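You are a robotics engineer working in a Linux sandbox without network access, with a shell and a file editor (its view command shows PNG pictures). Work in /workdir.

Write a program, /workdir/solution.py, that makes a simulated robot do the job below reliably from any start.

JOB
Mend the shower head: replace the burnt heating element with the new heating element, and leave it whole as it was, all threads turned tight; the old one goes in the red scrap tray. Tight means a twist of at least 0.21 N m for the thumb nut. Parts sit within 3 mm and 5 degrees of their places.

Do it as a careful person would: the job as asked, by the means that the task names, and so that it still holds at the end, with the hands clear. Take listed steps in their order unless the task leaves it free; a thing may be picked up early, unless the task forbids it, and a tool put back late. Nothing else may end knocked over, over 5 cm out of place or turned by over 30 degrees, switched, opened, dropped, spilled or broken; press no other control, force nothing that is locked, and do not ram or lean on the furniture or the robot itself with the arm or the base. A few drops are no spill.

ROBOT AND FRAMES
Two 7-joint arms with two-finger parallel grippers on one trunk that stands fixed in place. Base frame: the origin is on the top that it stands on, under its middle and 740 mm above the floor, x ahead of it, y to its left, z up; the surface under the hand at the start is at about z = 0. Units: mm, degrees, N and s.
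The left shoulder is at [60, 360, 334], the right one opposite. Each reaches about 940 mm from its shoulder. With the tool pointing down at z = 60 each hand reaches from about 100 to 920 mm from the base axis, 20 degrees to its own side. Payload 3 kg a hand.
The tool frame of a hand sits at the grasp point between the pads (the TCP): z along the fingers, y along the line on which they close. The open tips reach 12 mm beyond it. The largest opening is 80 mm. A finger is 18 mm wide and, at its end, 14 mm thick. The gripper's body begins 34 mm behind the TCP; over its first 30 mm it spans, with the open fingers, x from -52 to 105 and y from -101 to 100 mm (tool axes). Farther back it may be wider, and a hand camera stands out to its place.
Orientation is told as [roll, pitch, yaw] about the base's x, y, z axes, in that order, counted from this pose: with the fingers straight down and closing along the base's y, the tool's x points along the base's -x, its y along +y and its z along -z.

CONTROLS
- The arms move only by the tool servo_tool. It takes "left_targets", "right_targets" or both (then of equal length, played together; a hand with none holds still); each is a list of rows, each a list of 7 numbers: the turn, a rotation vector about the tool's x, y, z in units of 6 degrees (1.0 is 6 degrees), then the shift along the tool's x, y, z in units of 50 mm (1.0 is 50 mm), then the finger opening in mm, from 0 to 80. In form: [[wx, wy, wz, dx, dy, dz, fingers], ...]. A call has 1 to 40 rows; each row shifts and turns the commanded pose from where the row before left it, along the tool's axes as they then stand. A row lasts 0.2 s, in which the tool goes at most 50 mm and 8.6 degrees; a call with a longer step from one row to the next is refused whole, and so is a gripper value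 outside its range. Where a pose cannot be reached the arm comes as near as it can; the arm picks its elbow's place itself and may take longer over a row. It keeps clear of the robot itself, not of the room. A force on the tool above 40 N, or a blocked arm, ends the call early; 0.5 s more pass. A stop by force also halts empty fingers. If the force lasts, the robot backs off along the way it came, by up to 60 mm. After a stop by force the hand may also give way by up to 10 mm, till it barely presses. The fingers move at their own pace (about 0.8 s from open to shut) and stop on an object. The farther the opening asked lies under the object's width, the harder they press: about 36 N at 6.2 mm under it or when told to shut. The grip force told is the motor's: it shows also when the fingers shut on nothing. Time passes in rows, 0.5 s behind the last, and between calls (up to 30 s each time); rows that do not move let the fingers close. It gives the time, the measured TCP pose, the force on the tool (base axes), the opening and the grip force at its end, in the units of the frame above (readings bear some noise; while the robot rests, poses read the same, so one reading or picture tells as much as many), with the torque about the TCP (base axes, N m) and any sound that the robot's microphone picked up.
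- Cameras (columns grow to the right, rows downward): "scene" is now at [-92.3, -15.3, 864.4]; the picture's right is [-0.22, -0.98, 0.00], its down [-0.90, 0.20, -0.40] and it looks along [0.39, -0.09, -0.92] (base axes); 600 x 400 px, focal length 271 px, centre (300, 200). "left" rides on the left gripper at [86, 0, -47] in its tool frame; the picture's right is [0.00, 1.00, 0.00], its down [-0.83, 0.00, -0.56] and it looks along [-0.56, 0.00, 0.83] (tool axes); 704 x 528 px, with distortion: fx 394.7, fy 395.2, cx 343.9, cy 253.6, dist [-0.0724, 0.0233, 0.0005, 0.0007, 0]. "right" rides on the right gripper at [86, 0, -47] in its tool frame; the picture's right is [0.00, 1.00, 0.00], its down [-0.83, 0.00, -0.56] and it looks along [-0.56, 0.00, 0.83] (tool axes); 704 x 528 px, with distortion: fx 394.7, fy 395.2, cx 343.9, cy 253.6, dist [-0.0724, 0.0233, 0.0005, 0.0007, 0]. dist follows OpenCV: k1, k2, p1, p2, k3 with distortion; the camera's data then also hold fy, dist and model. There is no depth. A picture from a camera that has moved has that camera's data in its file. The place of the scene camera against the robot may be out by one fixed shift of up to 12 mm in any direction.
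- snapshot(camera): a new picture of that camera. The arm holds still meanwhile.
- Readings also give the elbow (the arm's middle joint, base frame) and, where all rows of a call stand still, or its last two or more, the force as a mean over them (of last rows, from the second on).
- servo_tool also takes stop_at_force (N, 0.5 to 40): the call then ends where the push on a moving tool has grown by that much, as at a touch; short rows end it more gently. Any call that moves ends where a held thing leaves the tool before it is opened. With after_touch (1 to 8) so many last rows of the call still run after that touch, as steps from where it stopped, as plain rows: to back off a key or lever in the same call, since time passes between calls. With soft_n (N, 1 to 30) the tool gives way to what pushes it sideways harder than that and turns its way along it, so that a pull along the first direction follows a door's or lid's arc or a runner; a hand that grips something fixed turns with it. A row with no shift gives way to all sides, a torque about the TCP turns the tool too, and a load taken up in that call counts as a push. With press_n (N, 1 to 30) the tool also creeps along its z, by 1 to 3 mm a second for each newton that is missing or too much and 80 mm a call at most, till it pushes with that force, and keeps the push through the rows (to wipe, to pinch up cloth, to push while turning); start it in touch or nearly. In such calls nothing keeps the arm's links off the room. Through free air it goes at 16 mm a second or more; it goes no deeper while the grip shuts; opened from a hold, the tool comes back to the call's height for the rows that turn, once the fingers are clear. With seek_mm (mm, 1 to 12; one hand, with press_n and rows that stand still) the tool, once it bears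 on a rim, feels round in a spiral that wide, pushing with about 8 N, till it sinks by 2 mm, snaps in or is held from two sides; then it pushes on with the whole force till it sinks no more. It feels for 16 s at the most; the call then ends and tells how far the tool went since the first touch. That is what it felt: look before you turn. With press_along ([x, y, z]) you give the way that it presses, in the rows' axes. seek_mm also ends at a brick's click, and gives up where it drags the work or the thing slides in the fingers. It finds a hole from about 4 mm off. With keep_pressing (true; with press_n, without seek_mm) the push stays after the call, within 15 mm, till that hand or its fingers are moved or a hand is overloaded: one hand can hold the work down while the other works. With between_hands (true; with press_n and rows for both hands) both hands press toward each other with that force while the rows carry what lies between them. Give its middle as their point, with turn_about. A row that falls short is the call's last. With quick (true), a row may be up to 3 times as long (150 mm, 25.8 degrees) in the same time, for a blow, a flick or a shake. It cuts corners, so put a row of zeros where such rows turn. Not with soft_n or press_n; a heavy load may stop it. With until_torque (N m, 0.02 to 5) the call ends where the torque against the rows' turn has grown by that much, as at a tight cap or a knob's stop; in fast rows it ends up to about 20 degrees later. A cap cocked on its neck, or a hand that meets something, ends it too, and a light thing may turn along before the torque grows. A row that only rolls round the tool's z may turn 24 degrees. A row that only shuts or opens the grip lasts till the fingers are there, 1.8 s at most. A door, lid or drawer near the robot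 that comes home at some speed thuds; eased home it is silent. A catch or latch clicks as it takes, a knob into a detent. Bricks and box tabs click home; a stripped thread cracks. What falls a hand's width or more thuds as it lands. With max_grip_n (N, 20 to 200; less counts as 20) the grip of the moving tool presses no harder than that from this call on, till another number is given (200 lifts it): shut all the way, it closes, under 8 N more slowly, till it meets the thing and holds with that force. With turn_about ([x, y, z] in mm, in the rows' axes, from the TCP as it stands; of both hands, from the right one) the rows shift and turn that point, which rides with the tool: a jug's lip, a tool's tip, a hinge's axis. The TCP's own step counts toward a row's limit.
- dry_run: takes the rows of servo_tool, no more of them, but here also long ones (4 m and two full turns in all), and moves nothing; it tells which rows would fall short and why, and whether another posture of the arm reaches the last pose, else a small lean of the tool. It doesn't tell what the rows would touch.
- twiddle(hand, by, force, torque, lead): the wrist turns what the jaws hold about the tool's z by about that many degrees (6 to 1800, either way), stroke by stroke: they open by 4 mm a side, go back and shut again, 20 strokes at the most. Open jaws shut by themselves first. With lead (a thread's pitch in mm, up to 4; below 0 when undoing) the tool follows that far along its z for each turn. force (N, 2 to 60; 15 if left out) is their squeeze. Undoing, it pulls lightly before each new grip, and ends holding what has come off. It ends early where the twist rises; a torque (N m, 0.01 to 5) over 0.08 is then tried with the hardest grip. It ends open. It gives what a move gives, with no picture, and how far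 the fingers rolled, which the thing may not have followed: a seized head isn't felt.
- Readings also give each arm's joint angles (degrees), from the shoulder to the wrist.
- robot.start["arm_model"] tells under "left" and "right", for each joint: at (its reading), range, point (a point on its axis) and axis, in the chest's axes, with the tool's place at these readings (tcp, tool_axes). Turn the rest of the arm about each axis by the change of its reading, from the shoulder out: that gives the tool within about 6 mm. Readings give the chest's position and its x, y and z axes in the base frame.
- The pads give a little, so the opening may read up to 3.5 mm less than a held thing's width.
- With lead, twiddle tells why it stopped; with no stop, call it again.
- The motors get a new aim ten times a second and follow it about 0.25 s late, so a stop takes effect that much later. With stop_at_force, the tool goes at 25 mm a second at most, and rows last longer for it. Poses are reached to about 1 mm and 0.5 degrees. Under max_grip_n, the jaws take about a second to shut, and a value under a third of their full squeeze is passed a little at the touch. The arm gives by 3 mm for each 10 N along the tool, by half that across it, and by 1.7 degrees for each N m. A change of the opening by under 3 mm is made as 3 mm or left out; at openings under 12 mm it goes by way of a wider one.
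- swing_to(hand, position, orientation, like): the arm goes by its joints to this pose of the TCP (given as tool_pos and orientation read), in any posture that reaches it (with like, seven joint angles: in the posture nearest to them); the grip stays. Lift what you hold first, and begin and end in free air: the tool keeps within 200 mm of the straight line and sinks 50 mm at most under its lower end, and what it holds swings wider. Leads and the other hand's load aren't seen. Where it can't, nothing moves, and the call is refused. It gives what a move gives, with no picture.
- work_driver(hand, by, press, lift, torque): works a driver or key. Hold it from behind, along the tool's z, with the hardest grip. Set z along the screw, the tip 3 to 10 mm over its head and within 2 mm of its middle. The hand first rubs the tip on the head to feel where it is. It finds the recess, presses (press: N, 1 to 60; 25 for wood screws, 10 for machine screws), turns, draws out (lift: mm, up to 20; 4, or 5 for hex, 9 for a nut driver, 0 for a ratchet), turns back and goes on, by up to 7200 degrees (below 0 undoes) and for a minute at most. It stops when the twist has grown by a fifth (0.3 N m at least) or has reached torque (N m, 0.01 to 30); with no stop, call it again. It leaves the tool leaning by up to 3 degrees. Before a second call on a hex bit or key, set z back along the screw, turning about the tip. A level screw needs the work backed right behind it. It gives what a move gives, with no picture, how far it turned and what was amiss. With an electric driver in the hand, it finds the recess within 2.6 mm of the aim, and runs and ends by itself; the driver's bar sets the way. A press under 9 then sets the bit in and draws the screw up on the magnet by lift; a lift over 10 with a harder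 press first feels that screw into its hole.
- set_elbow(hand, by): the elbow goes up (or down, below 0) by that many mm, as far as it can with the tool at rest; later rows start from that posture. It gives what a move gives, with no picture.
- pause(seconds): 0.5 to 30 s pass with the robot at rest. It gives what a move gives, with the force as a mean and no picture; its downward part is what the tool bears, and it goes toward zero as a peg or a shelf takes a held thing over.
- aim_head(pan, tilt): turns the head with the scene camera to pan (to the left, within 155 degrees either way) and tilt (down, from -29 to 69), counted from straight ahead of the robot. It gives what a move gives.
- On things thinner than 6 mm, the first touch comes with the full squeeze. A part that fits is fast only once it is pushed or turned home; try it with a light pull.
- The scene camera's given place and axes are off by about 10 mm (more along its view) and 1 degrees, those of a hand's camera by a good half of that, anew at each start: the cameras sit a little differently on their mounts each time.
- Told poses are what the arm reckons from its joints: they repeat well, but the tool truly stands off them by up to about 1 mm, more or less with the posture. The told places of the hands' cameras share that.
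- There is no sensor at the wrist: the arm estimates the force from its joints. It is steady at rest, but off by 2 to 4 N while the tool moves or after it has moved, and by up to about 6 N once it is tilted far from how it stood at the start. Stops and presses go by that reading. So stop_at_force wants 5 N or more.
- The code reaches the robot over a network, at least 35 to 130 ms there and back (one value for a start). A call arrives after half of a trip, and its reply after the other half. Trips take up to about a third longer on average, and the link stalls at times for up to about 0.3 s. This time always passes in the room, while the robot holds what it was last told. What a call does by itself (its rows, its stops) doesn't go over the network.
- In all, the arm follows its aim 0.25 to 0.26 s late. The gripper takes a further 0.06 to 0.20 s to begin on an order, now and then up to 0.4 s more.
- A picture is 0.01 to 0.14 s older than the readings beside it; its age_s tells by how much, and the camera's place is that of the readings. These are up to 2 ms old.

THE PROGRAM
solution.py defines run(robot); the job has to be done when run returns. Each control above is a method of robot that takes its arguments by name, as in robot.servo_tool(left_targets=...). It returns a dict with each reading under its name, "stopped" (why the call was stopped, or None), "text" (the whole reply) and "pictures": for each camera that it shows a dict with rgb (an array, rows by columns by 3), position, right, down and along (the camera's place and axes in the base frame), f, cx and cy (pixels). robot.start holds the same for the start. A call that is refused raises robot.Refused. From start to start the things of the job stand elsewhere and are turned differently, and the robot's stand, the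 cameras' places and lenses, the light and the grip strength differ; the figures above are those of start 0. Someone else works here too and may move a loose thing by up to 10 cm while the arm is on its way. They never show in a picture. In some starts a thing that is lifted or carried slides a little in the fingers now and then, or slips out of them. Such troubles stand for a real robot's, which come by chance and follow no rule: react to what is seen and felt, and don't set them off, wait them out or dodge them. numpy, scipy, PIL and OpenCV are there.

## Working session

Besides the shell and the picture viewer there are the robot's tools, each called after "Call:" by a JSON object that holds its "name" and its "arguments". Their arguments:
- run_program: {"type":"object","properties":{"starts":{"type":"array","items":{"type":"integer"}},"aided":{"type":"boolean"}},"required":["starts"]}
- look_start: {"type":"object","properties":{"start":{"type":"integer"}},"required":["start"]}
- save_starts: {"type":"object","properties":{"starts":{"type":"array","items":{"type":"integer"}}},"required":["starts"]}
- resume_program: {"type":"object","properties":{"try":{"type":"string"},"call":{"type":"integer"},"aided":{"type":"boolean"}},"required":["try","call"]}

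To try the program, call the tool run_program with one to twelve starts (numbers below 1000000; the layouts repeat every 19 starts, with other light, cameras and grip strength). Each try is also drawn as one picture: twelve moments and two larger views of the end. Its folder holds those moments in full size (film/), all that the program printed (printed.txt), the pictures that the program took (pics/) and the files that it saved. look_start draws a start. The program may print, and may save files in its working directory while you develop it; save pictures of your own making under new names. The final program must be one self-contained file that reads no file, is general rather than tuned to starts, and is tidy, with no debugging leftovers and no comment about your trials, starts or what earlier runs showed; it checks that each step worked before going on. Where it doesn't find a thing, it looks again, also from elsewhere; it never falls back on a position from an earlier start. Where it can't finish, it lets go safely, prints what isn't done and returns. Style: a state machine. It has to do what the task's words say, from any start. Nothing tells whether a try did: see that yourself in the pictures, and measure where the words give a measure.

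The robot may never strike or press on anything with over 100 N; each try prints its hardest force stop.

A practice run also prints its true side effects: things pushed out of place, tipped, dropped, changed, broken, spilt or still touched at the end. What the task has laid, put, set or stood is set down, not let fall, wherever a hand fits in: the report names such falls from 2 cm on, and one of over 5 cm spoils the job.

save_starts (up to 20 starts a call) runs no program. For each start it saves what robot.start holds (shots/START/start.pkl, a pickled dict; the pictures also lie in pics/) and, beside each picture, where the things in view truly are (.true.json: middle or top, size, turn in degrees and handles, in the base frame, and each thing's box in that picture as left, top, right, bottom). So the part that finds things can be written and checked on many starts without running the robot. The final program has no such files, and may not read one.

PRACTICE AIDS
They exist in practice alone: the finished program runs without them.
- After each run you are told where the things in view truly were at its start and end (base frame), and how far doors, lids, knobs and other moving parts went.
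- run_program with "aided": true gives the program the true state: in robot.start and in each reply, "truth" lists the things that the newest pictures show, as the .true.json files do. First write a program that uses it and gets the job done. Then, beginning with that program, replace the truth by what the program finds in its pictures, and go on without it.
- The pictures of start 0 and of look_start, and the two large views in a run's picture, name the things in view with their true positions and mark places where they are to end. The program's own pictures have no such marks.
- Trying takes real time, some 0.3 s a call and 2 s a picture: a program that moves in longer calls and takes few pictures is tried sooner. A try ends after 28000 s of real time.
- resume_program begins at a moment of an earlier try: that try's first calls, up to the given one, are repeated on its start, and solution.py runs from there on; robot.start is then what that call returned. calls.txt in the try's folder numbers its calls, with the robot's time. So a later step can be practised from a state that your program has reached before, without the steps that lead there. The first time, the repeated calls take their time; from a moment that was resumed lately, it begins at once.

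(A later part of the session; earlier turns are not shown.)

```bash
cd /workdir; cat src/c_room.py src/d_arm.py
```

```text
# --------------------------------------------------------------------------- room for the hand

def box_points(*spans):
    """Points on the faces of a box with these spans along x, y and z."""
    ticks = [np.linspace(low, high, math.ceil((high - low) / 15) + 1) for low, high in spans]
    points = np.stack(np.meshgrid(*ticks), -1).reshape(-1, 3)
    return points[np.any((points == np.min(spans, axis=1)) | (points == np.max(spans, axis=1)), axis=1)]


WRIST = np.array([0.0, 0.0, -207.0])   # where the last two joints meet, in the tool's frame
GRIPPER = np.vstack([box_points((-21, 21), (-101, 101), (-126, -34)),   # body
                     box_points((-31, 31), (-50, 50), (-126, -85)),     # its thicker middle
                     box_points((-52, -30), (-20, 20), (-85, -45)),     # box on its back
                     box_points((70, 105), (-22, 22), (-80, -38)),      # camera
                     *(55 * circle(12) - depth * UP for depth in (130, 160, 190, 220, 250, 275))])
BULGE = np.vstack([90 * circle(16) - 15 * UP, 65 * circle(12) - 40 * UP, 35 * circle(8) - 62 * UP])   # round a joint


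def least_height(tilt):
    """The height of the grasp point at which the tips of tilted fingers just clear a surface."""
    return 12 * math.cos(math.radians(tilt)) + 9 * abs(math.sin(math.radians(tilt))) + 0.6


def hand_points(at, axes, opening, shoulder):
    """Points on the hand, the wrist and the low end of the forearm, for arrays of tool places and axes."""
    finger = np.vstack([box_points((-9, 9), (opening / 2, opening / 2 + 14), (-8, 12)),
                        box_points((-9, 9), (opening / 2 + 8, opening / 2 + 26), (-34, -20))])
    rigid = at[:, None] + np.vstack([GRIPPER, finger, finger * [1, -1, 1]]) @ axes.transpose(0, 2, 1)
    wrist, along = at + axes @ WRIST, axes[:, :, 2]
    forearm = (0.8 * shoulder + 0.2 * wrist) * [1, 1, 0] + 640 * UP - wrist
    joint = wrist + 88 * unit(forearm - along * np.sum(forearm * along, axis=1, keepdims=True))
    housing = joint + 60 * np.sign(shoulder[1]) * unit(np.cross(forearm, along))   # it stands out on the inner side
    bulges = [housing, *(joint + up * unit(forearm) for up in (0, 50, 100))]
    return np.concatenate([rigid, *(middle[:, None] + BULGE for middle in bulges)], axis=1)


def widened(heights, beside, above):
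    """A height map with a margin beside and above all that stands on the bench."""
    return cv2.dilate(heights + np.float32(above) * (heights > 0), disc(beside / Bench.CELL))


class Bench:
    """How high the fixed things stand on the bench, on a grid, and where its mat lies bare."""
    CELL = 4.0
    GRID = level_grid(np.array([320.0, 0, 0]), 480, 800, CELL)

    def __init__(self, view, head, loose, shoulders):
        """From a scene picture; `loose` lists (place, radius) of the things that will be tracked apart."""
        bare = view.shows(['mat'], self.GRID) > 0.5
        for at, radius in loose:
            bare |= self.distance(at) < radius + 25
        bare = cv2.morphologyEx(bare.astype(np.uint8), cv2.MORPH_CLOSE, disc(1))
        _, patch, sizes, _ = cv2.connectedComponentsWithStats(cv2.morphologyEx(bare, cv2.MORPH_OPEN, disc(2)))
        bare = (patch > 0) & (sizes[patch, 4] > 1500)
        # The furniture begins where the mat ends; gaps between its legs and the head's outline do not count.
        ahead = self.GRID[..., 0]
        front = np.maximum(np.max(ahead * bare, axis=0), head[0] + 110).astype(np.float32)[None]
        front = cv2.morphologyEx(front, cv2.MORPH_OPEN, np.ones((1, 41), np.uint8))
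        depth = ahead - cv2.morphologyEx(front, cv2.MORPH_CLOSE, np.ones((1, 15), np.uint8)) + 8
        # The pale leaflet leans back. The shelves rise at once, and can reach behind the leaflet's ends.
        pale = np.sum(view.shows(['pale'], self.GRID) * (np.abs(depth - 40) < 20), axis=0, keepdims=True) > 4
        leaflet = cv2.morphologyEx(pale.astype(np.uint8), cv2.MORPH_CLOSE, disc(2))
        shelf_depth = np.where(cv2.dilate(leaflet, disc(2)), cv2.erode(depth, np.ones((1, 41), np.uint8)), depth)
        shelves = (120 + 1.1 * shelf_depth) * (shelf_depth > 0) * (1 - cv2.erode(leaflet, disc(15)))
        rise = np.minimum(np.maximum(1.45 * depth, shelves), 275)
        axis = np.linspace(BOWL_RADIUS + PIPE_RADIUS, PIPE_LENGTH, 8)[:, None] * [1, 0, 0] + head
        pipe = np.maximum(PIPE_TOP * np.any([self.distance(point) < PIPE_RADIUS for point in axis], axis=0),
                          FLANGE_TOP * (self.distance(axis[-1]) < FLANGE_RADIUS))
        self.furniture = np.where(depth > 0, rise, pipe).astype(np.float32)
        # The arms keep clear of the robot's mast and of each other's feet by themselves; it is only tight there.
        self.robot = np.float32(900) * (self.distance(np.zeros(3)) < 90)
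        for shoulder in shoulders:
            self.robot[self.distance(shoulder) < 125] = 400
        free = bare & (self.furniture + self.robot == 0)
        self.elbow_room = self.CELL * cv2.distanceTransform(free.astype(np.uint8), cv2.DIST_L2, 5)
        self.open = (cv2.dilate(free.astype(np.uint8), disc(8)) > 0) & (self.furniture + self.robot == 0)

    def distance(self, point):
        return np.hypot(self.GRID[..., 0] - point[0], self.GRID[..., 1] - point[1])

    def read(self, values, points):
        cells = np.round((points[..., :2] - self.GRID[0, 0, :2]) / self.CELL).astype(int)
        return values[np.clip(cells[..., 0], 0, values.shape[0] - 1), np.clip(cells[..., 1], 0, values.shape[1] - 1)]

    def is_open(self, point):
        """Whether a loose part can be there."""
        return self.read(self.open, point)

    def skyline(self, posts, tray, level, margin):
        """The least height for the hand, with three growing margins, among what stands higher than `level`:
        the furniture, the tray and posts given as (place, radius, top)."""
        heights = self.furniture
        for at, radius, top in posts:
            heights = np.maximum(heights, np.float32(top) * (self.distance(at) < radius + 1))
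        if tray is not None:
            over = np.all(np.abs(tray.inverse()(self.GRID)[..., :2]) < np.array(TRAY_SIZE) / 2, axis=2)
            heights = np.maximum(heights, np.float32(TRAY_RIM) * over)
        heights = heights * (heights > level + 1)
        return widened(heights, margin, 0.7 * margin), widened(heights, 14, 7), widened(heights, 26, 12)

    def crowding(self, skyline, points):
        """For each set of hand points: 0 with room to spare, more in a narrow place, infinite where it touches."""
        touches, *tight = (np.any(points[..., 2] < self.read(heights, points) + 0.5, axis=-1)
                           for heights in (*skyline, self.robot))
        return np.where(touches, np.inf, np.sum(tight, axis=0))

    def headroom(self, skyline, points):
        """How far these points must be raised to pass over everything."""
        return np.max(self.read(skyline[-1], points) - points[..., 2])


# --------------------------------------------------------------------------- the arms

FINGERS_DOWN = np.diag([-1.0, 1.0, -1.0])
TRAVEL = 225.0   # an empty hand crosses the bench at this height
REST_POSTURE = [0, -40, 0, 126, 0, 94, 0]   # joint angles with the elbow straight back
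STROKE = 270.0   # degrees that the wrist rolls in one stroke on the nut


class Dropped(Exception):
    """The part has left the fingers."""


class Blocked(Exception):
    """A move could not be made."""


class OutOfReach(Blocked):
    """The arm came only near the pose."""


def tool_axes(angles):
    """The tool's axes for [roll, pitch, yaw], or for an array of them."""
    return Rotation.from_euler('xyz', angles, degrees=True).as_matrix() @ FINGERS_DOWN


def wrapped(angle):
    return (angle + 180) % 360 - 180


def at_height(pose, height):
    return Pose(np.append(pose.at[:2], height), pose.axes)


class Arm:
    """One arm with its gripper and its camera."""

    def __init__(self, robot, side):
        self.robot, self.side = robot, side
        model = robot.start['arm_model'][side]
        self.shoulder = np.array(robot.start['chest position']) + model['point'][1]
        self.reply = robot.start
        self.aim = self.pose          # the commanded pose, from which rows count
        self.opening = 80.0
        self.holding = None           # the width of what is in the fingers
        self.snapped = False          # a snap has been heard since the fingers last shut
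        self.mount = np.zeros(6)      # its camera's mounting error
        self.head = None              # the head's axis as this arm sees it
        self.resting = False

    def reads(self, name):
        return np.array(self.reply[f'{self.side}_{name}'], float)

    @property
    def pose(self):
        return Pose(self.reads('tool_pos'), tool_axes(self.reads('orientation')))

    @property
    def gap(self):
        return float(self.reads('finger_gap'))

    def look(self):
        return View(self.robot.snapshot(camera=self.side)['pictures'][self.side], self.mount)

    def bearing(self, at):
        """The yaw of the line from the shoulder to a point."""
        return np.degrees(np.arctan2(at[..., 1] - self.shoulder[1], at[..., 0] - self.shoulder[0]))

    def stance(self, at, tilt=0.0, swivel=0.0):
        """The tool at a point, tilted with the fingers back toward the shoulder, and swivelled from there."""
        return Pose(np.array(at, float), tool_axes([0, tilt, self.bearing(at) + swivel]))

    def polar(self, pose):
        """A pose as distance and bearing from the shoulder, height, roll, tilt and swivel."""
        roll, tilt, yaw = Rotation.from_matrix(pose.axes @ FINGERS_DOWN).as_euler('xyz', degrees=True)
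        bearing = self.bearing(pose.at)
        return np.array([math.dist(pose.at[:2], self.shoulder[:2]), bearing, pose.at[2], roll, tilt,
                         wrapped(yaw - bearing)])

    def between(self, start, end, shares):
        """Poses on the way between two; the way bends round the shoulder, which keeps it in reach."""
        first = self.polar(start)
        way = first + np.outer(shares, self.polar(end) - first)
        distance, bearing, height, roll, tilt, swivel = way.T
        places = np.column_stack([self.shoulder[0] + distance * np.cos(np.radians(bearing)),
                                  self.shoulder[1] + distance * np.sin(np.radians(bearing)), height])
        return [Pose(*pose) for pose in zip(places, tool_axes(np.column_stack([roll, tilt, bearing + swivel])))]

    def rows(self, poses, start=None):
        steps = [before.inverse() @ after for before, after in zip([start or self.aim, *poses], poses)]
        return [[*map(float, rotation_vector(step.axes) / 6), *map(float, step.at / 50), self.opening]
                for step in steps]

    def route(self, stops, pace):
        """Poses through the stops, at most `pace` mm and 8 degrees apart, easing in and out of each."""
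        poses = []
        for start, end in zip([self.aim, *stops], stops):
            fine = np.array(self.rows(self.between(start, end, np.linspace(0.1, 1, 10)), start))
            count = 10 * max(np.linalg.norm(fine[:, :3], axis=1).max() * 6 / 8,
                             np.linalg.norm(fine[:, 3:6], axis=1).max() * 50 / pace)
            weights = np.array([0.3, 0.7, *[1.0] * max(0, math.ceil(count - 2)), 0.7, 0.3] if count > 0.3 else [1.0])
            poses += self.between(start, end, np.cumsum(weights) / weights.sum())
        return poses

    def can_reach(self, *stops):
        poses = []
        for start, end in zip([self.aim, *stops], stops):
            _, bearing, _, _, _, swivel = np.abs(self.polar(end) - self.polar(start))
            count = 2 + int(max(bearing / 12, swivel / 40))
            poses += self.between(start, end, np.arange(1, count + 1) / count)
        try:
            return 'every row is in reach' in self.robot.dry_run(**{f'{self.side}_targets': self.rows(poses)})['text']
        except self.robot.Refused:
            return False

    def send(self, rows, **options):
        """Play rows; True if they all ran. A stop that was not asked for is raised."""
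        self.resting = False
        for first in range(0, len(rows), 40):
            batch = rows[first:first + 40]
            self.reply = self.robot.servo_tool(**{f'{self.side}_targets': batch}, **options)
            for row in np.array(batch, float):
                self.aim = self.aim @ Pose(50 * row[3:6], turn(6 * row[:3]))
            self.snapped |= any('heard' in line and 'snap' in line for line in self.reply['text'].splitlines())
            short = 'out of reach' in self.reply['text']
            if self.reply['stopped'] or short or 'press_n' in options:
                self.aim = self.pose
            if self.holding and self.gap < 0.75 * self.holding:
                self.holding = None
                raise Dropped()
            if self.reply['stopped'] and not options:
                raise Blocked(self.reply['stopped'])
            if 'leant on' in self.reply['text'] and 'stop_at_force' in options:
                raise Blocked('the arm touches something')
            if short:
                raise OutOfReach('a pose is out of reach')
            if self.reply['stopped']:
                return False
        return True

    def slide(self, *stops, pace):
        """Move without feeling for a touch."""
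        self.send(self.rows(self.route(stops, pace)))

    def go(self, *stops, pace=45.0):
        """Move to a pose in free air."""
        self.slide(*stops, pace=pace)
        # Rows count from the aim, so keep it true: a small drift is mostly friction, a large one is the aim's error.
        drift = self.aim.inverse() @ self.pose
        share = 1 - 0.7 / max(1.0, np.linalg.norm(drift.at))
        self.aim = self.aim @ Pose(share * drift.at, turn(0.3 * rotation_vector(drift.axes)))

    def go_any(self, *ways):
        """Go through the first of these lists of stops that is in reach, if any is."""
        stops = next((stops for stops in ways if self.can_reach(*stops)), None)
        if stops:
            with suppress(OutOfReach):   # near enough will do
                self.go(*stops)
        return stops is not None

    def feel(self, goal, force=6.0, step=2.0):
        """Move in short steps till something is touched; returns how far short of the goal that was."""
        start, way = self.aim, goal.at - self.aim.at
        count = math.ceil(np.linalg.norm(way) / step + 1e-6)
        self.send(self.rows(self.between(start, goal, np.arange(1, count + 1) / count)), stop_at_force=force)
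        if "on the row's line" in self.reply['text']:   # a touch leaves the aim on its way, as far as the tool got
            self.aim, = self.between(start, goal, [(self.pose.at - start.at) @ way / (way @ way)])
        return math.dist(self.aim.at, goal.at)

    def push(self, *forces):
        """Press down from a touch with one force after another, till a snap is heard; then ease off."""
        touch = self.pose
        for force in forces:
            if not self.snapped:
                self.slide(touch.shifted(UP), pace=3)
                self.feel(touch.shifted(-14 * UP), force=force, step=0.7)
        self.slide(self.pose, pace=4)

    def seek(self, width):
        """Press down and feel round for the hole."""
        self.send([[0, 0, 0, 0, 0, 0, self.opening]] * 3, press_n=8, seek_mm=width,
                  press_along=[float(x) for x in -UP @ self.aim.axes])

    def roll(self, angle, sink=0.0, step=24.0, **options):
        """Roll about the tool's z while sinking along it; True if nothing ended the roll early."""
        count = math.ceil(abs(angle) / step)
        return self.send([[0, 0, angle / count / 6, 0, 0, sink / count / 50, self.opening]] * count, **options)

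    def grip(self, *widths, force=200):
        """Shut the fingers on something within these widths."""
        self.opening, self.snapped = 0.0, False
        self.send(self.rows([self.aim]), max_grip_n=force)
        if not min(widths) - 8 < self.gap < max(widths) + 2.5:
            raise Blocked(f'the fingers shut to {self.gap:.0f} mm')
        self.holding = self.gap

    def open(self, opening):
        self.holding, self.opening = None, float(opening)
        self.send(self.rows([self.aim]))

    def rest(self):
        """Up in front of its own shoulder, clear of the bench and of the other arm."""
        if self.resting:
            return
        aside = self.stance(self.shoulder * LEVEL + [320, 0, 540])
        if self.aim.at[2] < TRAVEL - 10:
            above, swivel = at_height(self.aim, TRAVEL), self.polar(self.aim)[5]
            self.go_any([above], *([self.stance(above.at, tilt, swivel)] for tilt in (0, -25, 45)),
                        [at_height(self.aim, 150)])
        self.opening = 80.0
        self.go_any([aside], [at_height(self.aim, 400), aside], [at_height(self.aim, 300)])
        self.reply = self.robot.swing_to(hand=self.side, position=aside.at.tolist(), orientation=[0, 0, 0],
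                                         like=REST_POSTURE)
        self.aim, self.resting = aside, True
```

```bash
cd /workdir; cat src/e_plan.py
```

```text
# --------------------------------------------------------------------------- what is where, and how to move it

TILTS = (0.0, 18.0, 32.0, SLANT, -15.0, -25.0)   # the hand's tilts on the bench, in the order of preference
RIGHTING = ((-25.0, 50.0), (50.0, -25.0))        # changes of tilt that tip a part on to its next face
MARGINS = (6.0, 0.0)                             # mm beside the hand; the second is the last resort
HANDY, AWKWARD = 100.0, 300.0                    # costs of a grasp, beyond its distance from the head


class Place(Enum):
    BENCH = auto()
    TRAY = auto()
    ROD = auto()
    PERCH = auto()   # on top of another part


@dataclass
class Grip:
    """How the hand holds a part."""
    part: Part
    first: float        # the hand's tilt at the grasp
    last: float         # and at the release
    skew: float = 0.0   # degrees from closing across a lying part; at 90 the fingers close on its ends
    sweep: int = 0      # 1 or -1: they open wide to that side, and sweep the part in as they shut

    @property
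    def widths(self):
        """The part's width between the fingers, and the widths to which they may turn it."""
        sides = self.part.width, self.part.height
        width = np.abs(turn(self.skew * UP)[0, :2]) @ sides
        return (width, *sides) if self.skew else (width,)

    @property
    def opening(self):
        return 80.0 if self.sweep else min(80.0, self.widths[0] + 17)

    @property
    def aside(self):
        """How far the tool stands off the part along its y."""
        return self.sweep * (self.opening - self.widths[0] - 12) / 2

    def held(self, grasp, pose):
        """The pose in the tool's frame of a part that is taken from that pose."""
        return upright(0, self.aside) @ grasp.inverse() @ pose

    def point(self, pose):
        """Where the fingers take the part: high enough for their tips to clear what it rests on."""
        part = self.part
        if stands(pose):
            point = pose(part.hold * UP)
        elif self.skew == 90:
            point = pose(part.middle) + (part.radius - 8) * UP
        else:
            point = pose((part.hold + 3) * UP) if part.wide else pose(part.middle) + 5 * UP
        return point + max(0, part.bottom(pose) + least_height(self.first) - point[2]) * UP

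    def yaws(self, pose):
        """The yaws for taking a leaning part, such that the change of tilt raises its top; None where any will do."""
        if not 45 < pose.lean < 170:
            return None
        heading = math.degrees(math.atan2(pose.axes[1, 2], pose.axes[0, 2])) + self.skew
        if self.part.reversible or self.first == self.last:
            return [heading, heading + 180]
        return [heading + 180 * (self.last > self.first)]


@dataclass
class Move:
    """One part's way from where it is to a goal. `grasp` and `release` are the tool's poses."""
    grip: Grip
    goal: Place
    arm: Arm
    grasp: Pose
    release: Pose
    in_hand: Pose   # the part's pose in the tool's frame
    cost: float

    @property
    def part(self):
        return self.grip.part

    @property
    def held(self):
        """The part's pose while it is in the hand."""
        return self.arm.pose @ self.in_hand

    @property
    def put(self):
        """The part's pose when it is let go."""
        return self.release @ self.in_hand


def stands(pose):
    return pose.lean < 45


def lies(pose):
    return 45 <= pose.lean < 135


def settled(part, pose, level):
    """The resting pose on that level into which the part tips from this pose."""
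    top = pose.axes[:, 2] * (-1 if part.reversible and pose.lean > 90 else 1)
    lean = min(part.leans, key=lambda lean: abs(lean - math.degrees(math.acos(np.clip(top[2], -1, 1)))))
    return part.resting(pose(part.middle) * LEVEL + level * UP, lean, math.degrees(math.atan2(top[1], top[0])))


def alike(tool, other, apart):
    """Whether two tool poses put both ends of the gripper's body within that many mm of each other."""
    ends = [[0, -100, -80], [0, 100, -80]]
    return np.linalg.norm(tool(ends) - other(ends), axis=1).max() < apart


def distinct(stances, apart, most):
    """The first few of these (cost, tool pose) that are not alike."""
    chosen = []
    for cost, tool in stances:
        if not any(alike(tool, other, apart) for _, other in chosen):
            chosen.append((cost, tool))
        if len(chosen) == most:
            break
    return chosen


class World:
    """The things of the job, as last seen."""

    def __init__(self, arms, bench, head, tray):
        self.arms, self.bench, self.head, self.tray = arms, bench, head, tray
        self.mended = (ELEMENT, CORE, FILTER, SPRAY, NUT, CAP)   # what belongs on the rod, from the bottom up
        self.stack = (BURNT, *self.mended[1:])                   # what is seated on it
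        self.loose = {}                                          # the poses of the other parts
        self.trail = {}                                          # the pose at which each was last seen or held
        self.ring_askew = False                                  # if so, it has to be fitted on its own
        self.margin = MARGINS[0]

    def note(self, seen):
        """Take in the sighting of a loose part."""
        if seen.part is CORE and self.ring_askew:
            seen = replace(seen, part=RING, pose=seen.pose @ ON_CHAMBER)
        if seen.part in (CHAMBER, RING) and CORE in self.mended:
            self.forget(CORE)
            self.mended = (ELEMENT, CHAMBER, RING, *self.mended[2:])
            self.loose[CHAMBER] = upright(*seen.pose.at[:2])
        self.loose[seen.part] = self.trail[seen.part] = self.way_up(seen.part, seen.pose)

    def way_up(self, part, pose):
        """No picture shows which end of a symmetric part is its top: that follows from its last pose."""
        if part.reversible or not part.symmetric or part not in self.trail:
            return pose
        last = self.trail[part]
        top = last.axes[:, 2]
        if lies(pose) and not lies(last):   # it has toppled, so its upper end points away from where it came down
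            top = top[2] * (pose(part.middle) - last(part.middle)) * LEVEL
        return part.overturned(pose) if pose.axes[:, 2] @ top < -0.3 else pose

    def forget(self, part):
        self.stack = tuple(other for other in self.stack if other is not part)
        self.loose.pop(part, None)

    def missing(self):
        return [part for part in (BURNT, *self.mended) if part not in self.stack and part not in self.loose]

    def pose_of(self, part):
        return upright(*self.head[:2], part.seat) if part in self.stack else self.loose[part]

    def on_rod(self, at):
        return math.dist(at[:2], self.head[:2]) < 12

    def place_of(self, at):
        """The place of something that rests on that point."""
        if self.on_rod(at):
            return Place.ROD
        if at[2] > TRAY_RIM:
            return Place.PERCH
        inside = np.all(np.abs(self.tray.inverse()(at)[:2]) < np.array(TRAY_SIZE) / 2)
        return Place.TRAY if inside else Place.BENCH

    def find(self, view, part, head, around, reach):
        """Sightings of the part near a point: on the bench, in the tray, on another part or on the rod."""
        levels = [(around * LEVEL, reach)]
        if part is RING:
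            levels.append((around * LEVEL + CHAMBER.height * UP, reach))
        if math.dist(around[:2], head[:2]) < reach:
            yield from sightings_on_rod(view, part, head)
            levels += [(head + (SPRAY.seat + NOZZLE_LEVEL) * UP, SPRAY.radius)] * (SPRAY in self.stack)
        others = [(pose(other.middle), other.radius) for other, pose in self.loose.items() if other is not part]
        for middle, radius in levels:
            spots = [spot - part.middle for spot in colour_spots(view, part, middle + part.middle, radius)]
            for spot in [spot for spot in spots if self.can_lie_at(spot, others)][:3]:
                yield from sightings_at(view, part, spot + TRAY_FLOOR * UP * (self.place_of(spot) is Place.TRAY))

    def find_any_form(self, view, part, head, around, reach):
        """As find; but a fall can part the chamber from its ring, or leave the ring askew on top of it."""
        yield from self.find(view, part, head, around, reach)
        if part is CORE:
            yield from self.find(view, CHAMBER, head, around, reach)
            for seen in self.find(view, RING, head, around, reach):
                if self.place_of(RING.foot(seen.pose)) is Place.PERCH:
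                    yield seen.doubted(0.35)   # it shows as well where it sits true

    def can_lie_at(self, spot, others):
        if self.place_of(spot) is Place.PERCH:
            return math.dist(spot[:2], self.head[:2]) > NUT.radius + 5
        taken = any(math.dist(spot[:2], at[:2]) < radius for at, radius in [*others, (self.head, BOWL_RADIUS)])
        return self.bench.is_open(spot) and not taken

    def stripped(self):
        """A copy in which the taking apart is over."""
        later = copy(self)
        if BURNT in self.stack:
            later.stack = ()
        return later

    def next_to_fit(self):
        return next((part for part in self.mended if part not in self.stack), None)

    def tasks(self):
        """(part, goal) for what can be done next, the most pressing first. None is left when the job is done."""
        def home(part):
            return Place.TRAY if part is BURNT else Place.BENCH

        places = {part: self.place_of(part.foot(pose)) for part, pose in self.loose.items()}
        stranded = [(part, home(part)) for part in places if places[part] in (Place.ROD, Place.PERCH)]
        if stranded:
            return [max(stranded, key=lambda task: self.loose[task[0]].at[2])]   # the uppermost
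        tasks = [(part, home(part)) for part, pose in self.loose.items()
                 if places[part] is not home(part) or not (stands(pose) or part is BURNT)]
        if BURNT in self.stack:
            if self.awkwardness(ELEMENT, self.loose[ELEMENT], self.stripped().skyline(ELEMENT)) > AWKWARD:
                tasks.append((ELEMENT, Place.BENCH))   # set it ready while there is still room
            return [*tasks, (self.stack[-1], home(self.stack[-1]))]
        part = self.next_to_fit()
        if part is None:
            return tasks
        if part not in dict(tasks):
            tasks.append((part, Place.ROD))
        near = sorted(self.loose, key=lambda other: math.dist(self.loose[other].at, self.loose[part].at))
        return tasks + [(other, Place.BENCH) for other in near[1:] if other is not BURNT
                        and math.dist(self.loose[other].at, self.loose[part].at) < other.radius + 130]

    def posts(self, but):
        """The loose parts as (place, radius, top)."""
        return [(pose(part.middle), np.linalg.norm((pose(part.corners) - pose(part.middle)) * LEVEL, axis=1).max(),
                 pose(part.corners)[:, 2].max()) for part, pose in self.loose.items() if part is not but]

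    def skyline(self, part, place=Place.BENCH):
        """What the hand must keep clear of while it has this part at that place."""
        posts = self.posts(but=part)
        if place is not Place.ROD:
            posts += [(self.head, BOWL_RADIUS, BOWL_RIM), (self.head, 8, ROD_TOP)]
            posts += [(self.head, radius, other.seat + height) for other in self.stack if other is not part
                      for radius, height in other.profile[2:]]
        level = part.bottom(self.loose[part]) if place is Place.PERCH else 0
        return self.bench.skyline(posts, None if place is Place.TRAY else self.tray, level, self.margin)

    def stances(self, arm, grip, skyline, points, tilt, yaws=None, aside=0.0):
        """(cost, tool pose) for the tool at any of these points and yaws, the cheapest first."""
        if yaws is None:
            swivels = np.tile(np.arange(-135.0, 136, 15 if len(points) > 1 else 5), (len(points), 1))
        else:
            swivels = wrapped(np.array(yaws) - arm.bearing(points)[:, None])
        at, swivels = np.repeat(points, swivels.shape[1], axis=0), swivels.ravel()
        axes = tool_axes(np.column_stack([0 * swivels, tilt + 0 * swivels, arm.bearing(at) + swivels]))
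        at = at + aside * axes[:, :, 1]
        stretch = np.linalg.norm((at + axes @ WRIST - arm.shoulder) * LEVEL, axis=1)
        cost = 0.6 * np.abs(swivels) + 3 * np.maximum(np.abs(stretch - 540) - 150, 0)
        cost += np.linalg.norm((at - self.head) * LEVEL, axis=1)
        cost += 4 * np.maximum(220 - np.linalg.norm(at * LEVEL, axis=1), 0)   # the mast hinders the arms
        within = (stretch > 230) & (stretch < 760) & (np.linalg.norm((at - arm.shoulder) * LEVEL, axis=1) > 170)
        order = [index for index in np.argsort(cost) if within[index] and abs(swivels[index]) < 150]
        stances = []
        for first in range(0, len(order), 200):
            some = order[first:first + 200]
            crowding = self.bench.crowding(skyline, hand_points(at[some], axes[some], grip.opening, arm.shoulder))
            stances += [(cost[i] + 150 * c, Pose(at[i], axes[i])) for i, c in zip(some, crowding) if c < np.inf]
            if np.sum(crowding == 0) > 60:
                break
        return sorted(stances, key=lambda stance: stance[0])

    def grasps(self, arm, grip, skyline, pose):
        """Stances for taking the part at that pose."""
        return self.stances(arm, grip, skyline, grip.point(pose)[None], grip.first, grip.yaws(pose), grip.aside)

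    def claim(self, part, feet, place=Place.BENCH):
        """Points that the part and the hand will take up at the best of these feet."""
        skyline, grip = self.skyline(part, place), Grip(part, part.tilt, part.tilt)
        ways = [(cost, arm, tool) for arm in self.arms
                for cost, tool in self.stances(arm, grip, skyline, feet + part.hold * UP, part.tilt)[:1]]
        if not ways:
            return np.empty((0, 3))
        _, arm, tool = min(ways, key=lambda way: way[0])
        hand = hand_points(tool.at[None], tool.axes[None], grip.opening, arm.shoulder)[0]
        return np.vstack([hand, tool.at * LEVEL, tool.at * LEVEL + (part.radius + 10) * circle(12)])

    def free_places(self, part, claimed):
        """Bare places on the mat where the part stands clear of all that is there now and of the claimed points."""
        feet = level_grid(BENCH_MIDDLE, 200, 720, 20).reshape(-1, 3)
        feet = feet[self.bench.read(self.bench.elbow_room, feet) > part.radius + 22]
        others = [(self.head, 95), (self.tray.at, 60), *(post[:2] for post in self.posts(but=None)),
                  *((point, -10) for point in claimed[claimed[:, 2] < part.height + 15])]
        for at, radius in others:
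            feet = feet[np.linalg.norm((feet - at) * LEVEL, axis=1) > radius + part.radius + 45]
        return feet

    def parking_places(self, part):
        """Free places for the part: first those that leave room for the parts that are to be moved after it,
        which are harder to place, and then all."""
        later, claimed = self.stripped(), [np.empty((0, 3))]
        waiting = later.next_to_fit()
        if waiting in self.loose and waiting is not part:
            claimed.append(later.claim(waiting, self.loose[waiting].at[None]))
        for other in self.stack if BURNT in self.stack else ():
            if other is BURNT and part is not BURNT:
                claimed.append(later.claim(BURNT, self.tray(TRAY_FLOOR * UP)[None], Place.TRAY))
            elif other is not part:
                claimed.append(later.claim(other, later.free_places(other, np.vstack(claimed))))
            later.stack += (other,)
        counts = sorted({len(claimed), len(claimed[:2]), 1}, reverse=True)
        return [self.free_places(part, np.vstack(claimed[:count])) for count in counts]

    def feet_at(self, part, goal):
        if goal is Place.BENCH:
            return self.parking_places(part)
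        return [(self.head + part.seat * UP if goal is Place.ROD else self.tray(TRAY_FLOOR * UP))[None]]

    def releases(self, arm, grip, skyline, feet, in_hand):
        """Stances that bring the held part to rest on any of these feet."""
        held = Pose(np.zeros(3), tool_axes([0, grip.last, 0])) @ in_hand
        height = max(-grip.part.bottom(held), least_height(grip.last))
        return self.stances(arm, grip, skyline, feet + height * UP, grip.last)

    def grips(self, part, pose, goal):
        """The grips that bring the part from that pose to its goal, or nearer to standing."""
        if not stands(pose) and goal is not Place.TRAY:
            return [Grip(part, *tilts) for tilts in RIGHTING]
        at_rod = goal is Place.ROD or self.on_rod(pose.at)
        return [Grip(part, tilt, tilt) for tilt in ([part.tilt] if at_rod else TILTS)]

    def any_grips(self, part, pose):
        """The grips that just take the part elsewhere, the surest first."""
        last_resort = self.margin == MARGINS[-1]
        skews = (0,)
        if abs(pose.lean - 90) < 20:
            skews = (90,) if part.wide else (0, 90, *(30, -30, 60, -60) * last_resort)
        return [Grip(part, tilt, tilt, skew, sweep)
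                for sweep, skew, tilt in product((0, *(1, -1) * last_resort), skews, TILTS)]

    def ways(self, part, pose, goal, grips, most):
        """Moves of the part from that pose to a goal with any of these grips, the best first."""
        here, there = self.skyline(part, self.place_of(part.foot(pose))), self.skyline(part, goal)
        for feet in self.feet_at(part, goal):
            for grip in grips:
                moves = []
                for arm in self.arms:
                    grasps = distinct(self.grasps(arm, grip, here, pose), 20, 25)
                    if grasps:
                        releases = self.releases(arm, grip, there, feet, grip.held(grasps[0][1], pose))
                        moves += [Move(grip, goal, arm, grasp, release, grip.held(grasp, pose), first + second)
                                  for second, release in distinct(releases, 45, most) for first, grasp in grasps]
                yield from sorted(moves, key=lambda move: move.cost)

    def moves(self, part, goal):
        """Ways to bring the part to its goal; then ways to a place from which the hand can get on with it."""
        pose = self.pose_of(part)
        if stands(pose):
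            pose = upright(*(pose(part.hold * UP) - part.hold * UP))
        elif part.wide and pose.lean > 135:
            return   # it lies on its hub
        if goal is not Place.BENCH or self.on_rod(pose.at):
            yield from self.ways(part, pose, goal, self.grips(part, pose, goal), 5)
        elif not stands(pose):
            yield from self.handy_ways(part, pose, self.grips(part, pose, goal))
        if not self.on_rod(pose.at):
            yield from self.handy_ways(part, pose, self.any_grips(part, pose))

    def handy_ways(self, part, pose, grips):
        """Moves to a place on the bench from which the part can be taken again, the handy ones first."""
        skyline, second_best = self.skyline(part), []
        for move in self.ways(part, pose, Place.BENCH, grips, 20):
            cost = self.awkwardness(part, settled(part, move.put, 0), skyline)
            if move.grip.first != move.grip.last and math.dist(move.release(WRIST)[:2], self.head[:2]) < 230:
                cost += AWKWARD   # a change of tilt swings the elbow, so it needs room
            if cost < HANDY:
                yield move
            elif cost < np.inf:
                second_best.append((2 * cost + move.cost, move))
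        yield from (move for _, move in sorted(second_best, key=lambda way: way[0]))

    def awkwardness(self, part, pose, skyline):
        """How hard it is for a hand to get on with the part from that pose."""
        grips = self.grips(part, pose, Place.TRAY if part is BURNT else Place.ROD)
        costs = [cost for arm in self.arms for grip in grips for cost, _ in self.grasps(arm, grip, skyline, pose)]
        return min(costs, default=np.inf) - math.dist(pose.at[:2], self.head[:2])

    def escapes(self, move):
        """Ways to put down the part that is held on this move."""
        skyline = self.skyline(move.part)
        for feet in self.parking_places(move.part):
            for _, release in distinct(self.releases(move.arm, move.grip, skyline, feet, move.in_hand), 45, 10):
                yield replace(move, goal=Place.BENCH, release=release)

    def vantages(self, skyline, spot):
        """(arm, stops) that bring a hand's camera high over a spot or near it, the nearest first."""
        places = level_grid(spot * LEVEL + (TRAVEL + 25) * UP, 120, 120, 120).reshape(-1, 3)
        stances = [(math.dist(at[:2], spot[:2]) + abs(math.dist(at[:2], arm.shoulder[:2]) - 450) / 3, arm, at)
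                   for arm in self.arms for at in places if math.dist(at[:2], arm.shoulder[:2]) > 250 and at[0] > 100]
        for _, arm, at in sorted(stances, key=lambda stance: stance[0]):
            yield arm, self.crossing(arm, skyline, arm.aim, arm.stance(at, 30))

    def crossing(self, arm, skyline, start, end, load=np.empty((0, 3))):
        """The poses between which the hand crosses from above `start` to above `end`, with points that it carries."""
        height = min(start.at[2], end.at[2]) + 30 if len(load) else TRAVEL
        way = arm.between(at_height(start, height), at_height(end, height), np.linspace(0, 1, 30))
        at, axes = np.array([pose.at for pose in way]), np.array([pose.axes for pose in way])
        points = [hand_points(at, axes, 65, arm.shoulder), at[:, None] + load @ axes.transpose(0, 2, 1)]
        height += max(0, self.bench.headroom(skyline, np.concatenate(points, axis=1)))
        return [at_height(start, max(height, start.at[2])), at_height(end, max(height, end.at[2]))]

    def carrying(self, move, skyline, start):
        """The crossing of a move, from `start` on."""
        load = move.in_hand(np.vstack([move.part.corners, np.zeros(3)]))
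        return self.crossing(move.arm, skyline, start, move.release, load)
```

```bash
cd /workdir; cat src/f_job.py
```

```text
# --------------------------------------------------------------------------- the job

HOVER = 75.0               # the hand looks at a part from this far above its grasp
RING_PLAY = 2.3            # mm off the chamber's axis at which the ring still finds the rod
NUT_GRIP = 28.0            # N; the jaws slip round the nut before they can harm its thread
NUT_TWIST = TIGHT + 0.1    # N m, with a margin for the error of the reading
PATIENCE = 20              # moves and searches for one part, or setbacks in all, before the job is given up


class State(Enum):
    SURVEY = auto()
    CALIBRATE = auto()
    MAP = auto()
    LOOK_ROUND = auto()
    SEARCH = auto()
    CHOOSE = auto()
    APPROACH = auto()
    GRASP = auto()
    UNSCREW = auto()
    CARRY = auto()
    SET_DOWN = auto()
    CHECK_RING = auto()
    FIT = auto()
    SCREW = auto()
    PRESS = auto()
    LET_GO = auto()
    BACK_OFF = auto()
    FINISH = auto()
    GIVE_UP = auto()
    END = auto()


class Job:
    """The state machine. Each state is a method that returns the next state."""

    def __init__(self, robot):
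        self.robot = robot
        self.arms = [Arm(robot, 'left'), Arm(robot, 'right')]
        self.scene_mount = np.zeros(6)
        self.rough_head = None
        self.world = None
        self.move = None            # the move under way
        self.barred = []            # (arm, tool pose) at which an arm has been blocked
        self.efforts = Counter()    # moves and searches for each part
        self.troubles = []

    def run(self):
        state = State.SURVEY
        while state is not State.END:
            try:
                state = getattr(self, state.name.lower())()
            except Dropped:
                self.world.trail[self.move.part] = self.move.held
                state = self.setback('it slipped out of the fingers', State.BACK_OFF)
            except (Blocked, self.robot.Refused) as error:
                if self.move:
                    arm = self.move.arm
                    self.barred.append((arm, self.move.release if arm.holding else self.move.grasp))
                state = self.setback(error, State.BACK_OFF)

    def setback(self, what, then):
        self.troubles.append(f'{self.move.part.name}: {what}' if self.move else str(what))
        print(self.troubles[-1])
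        return then if len(self.troubles) <= PATIENCE else State.GIVE_UP

    def rest(self):
        for arm in self.arms:
            arm.rest()

    def overview(self):
        """A picture of the whole bench, with the arms out of the way."""
        self.rest()
        return View(self.robot.snapshot(camera='scene')['pictures']['scene'], self.scene_mount)

    def survey(self):
        """Find the shower head."""
        self.scene_mount = np.zeros(6)
        self.robot.aim_head(pan=(0, 20, -20)[len(self.troubles) % 3], tilt=65)
        self.rough_head = find_head(self.overview())
        if self.rough_head is None:
            return self.setback('the shower head is not to be seen', State.SURVEY)
        return State.CALIBRATE

    def calibrate(self):
        """Let each hand's camera measure the spray head from several sides."""
        for arm in self.arms:
            self.rest()
            arm.mount, arm.head, sightings = np.zeros(6), None, []
            guess = upright(*self.rough_head[:2], SPRAY.seat)
            for tilt, swivel in ((0, -125), (SLANT, -35), (SLANT, 35), (0, 125), (0, 60), (SLANT, 0), (0, -60)):
                stance = arm.stance(guess.at * LEVEL + (TRAVEL + 10) * UP, tilt, swivel)
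                if len(sightings) < 4 and arm.can_reach(stance):
                    arm.go(stance)
                    view = arm.look()
                    spray = find_nozzles(view, guess, 80)
                    if spray:
                        sightings.append((view, spray))
                        guess = upright(*spray.at[:2], SPRAY.seat)
            arm.mount, arm.head = calibrate(sightings) or (arm.mount, None)
        ready = sum(arm.head is not None for arm in self.arms)
        if ready < (2 if len(self.troubles) < 2 else 1):   # in the end one hand has to do
            return self.setback('a hand cannot make out the spray head', State.SURVEY)
        return State.MAP

    def map(self):
        """Find the tray, the new element and the free room on the bench."""
        arms = [arm for arm in self.arms if arm.head is not None]
        head = np.mean([arm.head for arm in arms], axis=0)
        view = self.overview()
        self.scene_mount[3:] = (head - self.rough_head) @ view.told.axes
        view.remount(self.scene_mount)
        tray = find_tray(view, BENCH_MIDDLE, 600)
        if tray is None:
            return self.setback('the scrap tray is not to be seen', State.SURVEY)
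        element = find_standing(view, ELEMENT, 600)
        loose = [(tray.at, 70)] + ([(element.pose.at, ELEMENT.radius)] if element else [])
        self.world = World(arms, Bench(view, head, loose, [arm.shoulder for arm in self.arms]), head, tray)
        if element:
            self.world.note(element)
        return State.CHOOSE

    def look_round(self):
        """See whether the tray and the loose parts are still where they were."""
        self.move = None
        view, world = self.overview(), self.world
        world.tray = find_tray(view, BENCH_MIDDLE, 600) or world.tray
        for part, pose in list(world.loose.items()):
            if is_bare(view, pose(part.middle), part.radius + 8):
                print(f'The {part.name} has been moved.')
                world.forget(part)
        return State.CHOOSE

    def search(self):
        """Look for a missing part with a hand's camera: where it last was, where the scene camera shows its
        colour, at the head, and then all over the bench."""
        world, part = self.world, self.world.missing()[0]
        self.efforts[part] += 1
        hints = [spot for spot in colour_spots(self.overview(), part, BENCH_MIDDLE + part.middle, 650)
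                 if world.can_lie_at(spot, [post[:2] for post in world.posts(but=part)])]
        skyline = world.skyline(part)
        sweep = level_grid(BENCH_MIDDLE, 120, 480, 240).reshape(-1, 3)
        sightings = []
        for spot in [world.trail[part].at if part in world.trail else world.head, *hints[:2], world.head, *sweep]:
            arm = self.go_over(spot, skyline)
            if arm:
                sightings += world.find_any_form(arm.look(), part, arm.head, spot, 220)
            if best_of(sightings, SURE):
                break
        seen = best_of(sightings)
        if seen is None:
            return self.setback(f'the {part.name} is not to be found', State.GIVE_UP)
        world.note(seen)
        return State.CHOOSE

    def go_over(self, spot, skyline):
        """Bring a hand's camera over a spot; returns its arm, or None if neither gets there."""
        for arm, stops in self.world.vantages(skyline, spot):
            for other in self.arms:
                if other is not arm:
                    other.rest()
            if arm.go_any(stops):
                return arm
        return None

    def choose(self):
        """Pick the next part, and an arm and a way for it."""
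        self.move = None
        self.rest()
        world = self.world
        if max(self.efforts.values(), default=0) > PATIENCE:
            return self.setback(f'the {self.efforts.most_common(1)[0][0].name} does not go to its place', State.GIVE_UP)
        if world.missing():
            return State.SEARCH
        tasks = world.tasks()
        if not tasks:
            return State.FINISH
        for margin, (part, goal) in product(MARGINS, tasks):
            world.margin = margin
            self.move = self.first_in_reach(part, world.moves(part, goal))
            if self.move:
                self.efforts[part] += 1
                return State.APPROACH
        then = State.LOOK_ROUND if self.barred else State.GIVE_UP
        self.barred = []
        return self.setback(f'no hand can get at the {tasks[0][0].name}', then)

    def first_in_reach(self, part, moves):
        """The first of these moves that the arm can make from where it is, or None."""
        world, barred = self.world, list(self.barred)
        skyline = world.skyline(part)
        for move in moves:
            arm = move.arm
            ends = [move.release] if arm.holding else [move.grasp, move.release]
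            if any(other is arm and alike(end, tool, 15) for other, tool in barred for end in ends):
                continue
            there = [] if arm.holding else [*world.crossing(arm, skyline, arm.aim, move.grasp), move.grasp]
            onward = [*world.carrying(move, skyline, [arm.aim, *there][-1]), move.release]
            if arm.can_reach(*there, *onward, at_height(move.release, TRAVEL)):
                return move
            for end in ends:
                if not arm.can_reach(*world.crossing(arm, skyline, arm.aim, end), end):
                    barred.append((arm, end))
                    break
        return None

    def see(self, arm, part, expected):
        """A sighting of the part at or near the pose expected, or None."""
        view = arm.look()
        there = sighting(view, part, expected, 9, (3, 3, 0, 0, 0, 10))
        seen = best_of([there, *self.world.find(view, part, arm.head, expected.at, 110)])
        if seen and part is CORE and stands(seen.pose) and not self.world.on_rod(seen.pose.at):
            self.world.ring_askew |= ring_offset(view, seen.pose) > RING_PLAY
        return seen

    def approach(self):
        """Go above the part and see where exactly it is."""
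        move, world = self.move, self.world
        arm, part = move.arm, move.part
        arm.opening = move.grip.opening
        expected = world.pose_of(part)
        if part in world.stack:
            move.grasp = move.grasp.shifted(arm.head - world.head)
        hover = move.grasp.shifted(HOVER * UP)
        arm.go(*world.crossing(arm, world.skyline(part), arm.aim, hover), hover)
        if part in world.stack:
            return State.GRASP
        seen = self.see(arm, part, expected)
        if seen is None:
            world.forget(part)
            self.barred.append((arm, move.grasp))   # or it cannot be made out from this side
            return self.setback('it is not where it was', State.LOOK_ROUND)
        world.note(seen)
        if part not in world.loose:   # it has become two parts
            return State.CHOOSE
        pose = world.loose[part]
        if part.reversible and pose.axes[:, 2] @ expected.axes[:, 2] < 0:
            pose = part.overturned(pose)
        swing = np.degrees(np.cross(expected.axes[:, 2], pose.axes[:, 2])) * UP
        grasp = Pose(move.grip.point(pose), turn(swing) @ move.grasp.axes) @ upright(0, move.grip.aside)
        if not alike(grasp, move.grasp, 8 if stands(pose) else 15) or pose.axes[:, 2] @ expected.axes[:, 2] < 0.97:
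            return State.CHOOSE
        move.grasp = grasp
        return State.GRASP

    def grasp(self):
        arm, part, grasp = self.move.arm, self.move.part, self.move.grasp
        self.world.forget(part)
        if arm.feel(grasp.shifted(10 * UP), force=10, step=4) > 3 or arm.feel(grasp, force=10) > 3:
            raise Blocked('the fingers met something on the way down')
        arm.grip(*self.move.grip.widths)
        return State.UNSCREW if part is NUT and self.world.on_rod(grasp.at) else State.CARRY

    def regrip_nut(self, arm, swivel, force):
        """Open, roll the wrist back to that swivel and take the nut again."""
        arm.open(NUT.width + 12)
        arm.roll(arm.polar(arm.aim)[5] - swivel)
        height = np.clip(arm.aim.at[2] - NUT.hold, NUT.seat + 1.5, THREAD_START) + NUT.hold   # tips off the spray head
        arm.go(arm.stance(arm.head * LEVEL + height * UP, 0, swivel))
        arm.grip(NUT.width, force=force)
        arm.head = arm.head + 0.3 * (arm.pose.at - arm.head) * LEVEL   # the nut draws the jaws to the true axis

    def unscrew(self):
        """Undo the nut stroke by stroke, till a light pull lifts it."""
        arm = self.move.arm
        for _ in range(16):
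            self.regrip_nut(arm, -STROKE / 2, 200)
            arm.roll(-STROKE, sink=-THREAD_PITCH * STROKE / 360)
            if arm.aim.at[2] - NUT.hold > THREAD_START - 1:
                held = arm.aim
                if arm.feel(held.shifted(6 * UP), force=9) < 1:
                    return State.CARRY
                arm.slide(held, pace=4)
        raise Blocked('it does not come off its thread')

    def carry(self):
        """Lift the part clear and bring it over its goal."""
        move, arm = self.move, self.move.arm
        if move.goal is Place.ROD:
            move.release = move.release.shifted(arm.head - self.world.head)
        arm.slide(arm.aim.shifted(12 * UP), pace=4)
        start = Pose(arm.aim.at, move.grasp.axes) if move.part is NUT and self.world.on_rod(arm.aim.at) else arm.aim
        above, over = self.world.carrying(move, self.world.skyline(move.part), start)
        arm.go(Pose(above.at, arm.aim.axes), above, pace=12 if move.part is CORE else 25)   # its ring lies loose
        arm.go(over, pace=15 if move.part is CORE else 35)
        if move.goal is not Place.ROD:
            return State.SET_DOWN
        return State.CHECK_RING if move.part is CORE else State.FIT

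    def set_down(self):
        """Lower the part till it touches."""
        arm, release = self.move.arm, self.move.release
        if arm.feel(release.shifted(15 * UP), force=8, step=4) > 3:
            raise Blocked('something is in the way')
        arm.feel(release.shifted(-12 * UP))
        return State.LET_GO

    def check_ring(self):
        """See that the ring lies true on the chamber in the hand, as the rod would push it off otherwise."""
        arm = self.move.arm
        view, true = arm.look(), self.move.held @ ON_CHAMBER
        seen = best_of(sighting(view, RING, true.shifted(-slid * UP), 6, (3, 3, 3, 1, 1, 0)) for slid in (0, 5, 10))
        if seen and math.dist(seen.pose.at[:2], true.at[:2]) < RING_PLAY:
            return State.FIT
        self.world.ring_askew = True
        return self.setback('the ring has shifted', State.BACK_OFF)

    def fit(self):
        """Thread the part on the rod and bring it down to its seat."""
        arm, part = self.move.arm, self.move.part
        seat = THREAD_START if part is NUT else part.seat
        home = self.move.release.shifted((seat - part.seat) * UP)
        clear = home.at[2] + ROD_TOP + 8 - seat
        arm.go(at_height(home, clear), pace=10)
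        slack = 6.0
        for width in (4, 4, 4, 4, 7, 7):
            short = arm.feel(home.shifted(-8 * UP)) - 8
            if short < -4.5:
                if part is NUT:             # only upside down does it slide over the thread
                    self.move.in_hand = NUT.overturned(self.move.in_hand)
                elif self.world.stack:      # what should bear it is not there
                    self.world.forget(self.world.stack[-1])
                break
            if short < slack:
                return {NUT: State.SCREW, CAP: State.PRESS}.get(part, State.LET_GO)
            stuck = arm.pose.at[2]
            arm.seek(width)
            if arm.pose.at[2] < stuck - 3:
                home, lift = home.shifted(0.7 * (arm.pose.at - home.at) * LEVEL), 2
            else:   # it is caught and needs a new run, or it has slid down in the fingers and is seated
                slack, lift = min(14, (ROD_TOP - seat) / 2), 20
            arm.slide(at_height(home, min(arm.pose.at[2] + lift, clear)), pace=4)
        arm.go(at_height(home, clear + 4), pace=10)
        raise Blocked('it does not take its place on the rod')

    def screw(self):
        """Run the nut down its thread, and tighten it."""
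        arm, sink = self.move.arm, THREAD_PITCH * STROKE / 360
        for stroke in range(1, 17):
            self.regrip_nut(arm, STROKE / 2, NUT_GRIP)
            ran_on = arm.roll(STROKE, sink=sink, until_torque=0.35)
            if (not ran_on or stroke * sink > THREAD_START - NUT.seat) and self.tighten(arm):
                return State.LET_GO
        raise Blocked('it does not come tight')

    def tighten(self, arm):
        """Turn the nut in small steps. The twist reading is rough, so the nut counts as tight only if it also
        stands so fast that its lobes force the jaws apart."""
        self.regrip_nut(arm, 45, NUT_GRIP)
        least_gap, most_twist = arm.gap, 0.0
        for _ in range(25):
            arm.roll(3)
            least_gap, most_twist = min(least_gap, arm.gap), max(most_twist, arm.reads('ft_torque')[2])
            if most_twist > NUT_TWIST and arm.gap > least_gap + 1.2:
                return True
        return False

    def press(self):
        """Press the cap till it snaps on: between the fingers and, as it can slide there, then with their tips."""
        arm = self.move.arm
        arm.push(16, 24, 33)
        if not arm.snapped:
            arm.open(self.move.grip.opening)
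            arm.go(self.move.release.shifted(28 * UP), pace=10)
            arm.open(0)
            arm.feel(self.move.release.shifted(10 * UP))
            arm.push(24, 30, 36)
        if not arm.snapped:
            raise Blocked('it does not snap on')
        return State.LET_GO

    def let_go(self):
        """Open, rise, and see that the part is where it was put."""
        move, world = self.move, self.world
        arm, part = move.arm, move.part
        arm.open(move.grip.opening)
        arm.go(arm.aim.shifted(HOVER * UP), pace=20)
        level = {Place.ROD: part.seat, Place.TRAY: TRAY_FLOOR}.get(move.goal, 0)
        expected = world.trail[part] = settled(part, move.put, level)
        seen = self.see(arm, part, expected)
        if seen is None:
            return self.setback('it is not where it was put', State.LOOK_ROUND)
        if move.goal is Place.ROD and math.dist(seen.pose.at, move.put.at) < 4 and seen.pose.lean < 5:
            world.stack += (part,)
        else:
            world.note(seen)
        return State.LOOK_ROUND

    def back_off(self):
        """After a mishap: take what the hand holds to a free place, or else let go where it is."""
        if self.world is None:
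            return State.SURVEY
        move = self.move
        if move and move.arm.holding:
            threaded = self.world.on_rod(move.arm.pose.at) and move.held.at[2] < ROD_TOP
            escape = None if threaded else self.first_in_reach(move.part, self.world.escapes(move))
            if escape:
                self.move = escape
                return State.CARRY
        self.release()
        return State.LOOK_ROUND

    def release(self):
        """Lower what a hand holds till it rests on something, and open."""
        if self.move:
            arm = self.move.arm
            if arm.holding:
                arm.feel(at_height(arm.aim, 10))
                self.world.trail[self.move.part] = self.move.held
            arm.open(self.move.grip.opening)

    def finish(self):
        print('The shower head is mended, and the burnt element lies in the scrap tray.')
        return State.END

    def give_up(self):
        for step in (self.release, self.rest):
            try:
                step()
            except (Dropped, Blocked, self.robot.Refused) as error:
                print(f'While letting go: {error}')
        print(f'Given up: {self.troubles[-1]}.')
        if self.world is None or BURNT in self.world.stack:
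            print('Not done: the burnt element is still in the shower head.')
        if self.world:
            left_out = [part.name for part in self.world.mended if part not in self.world.stack]
            print('Not in the head:', ', '.join(left_out))
        return State.END


def run(robot):
    Job(robot).run()
```

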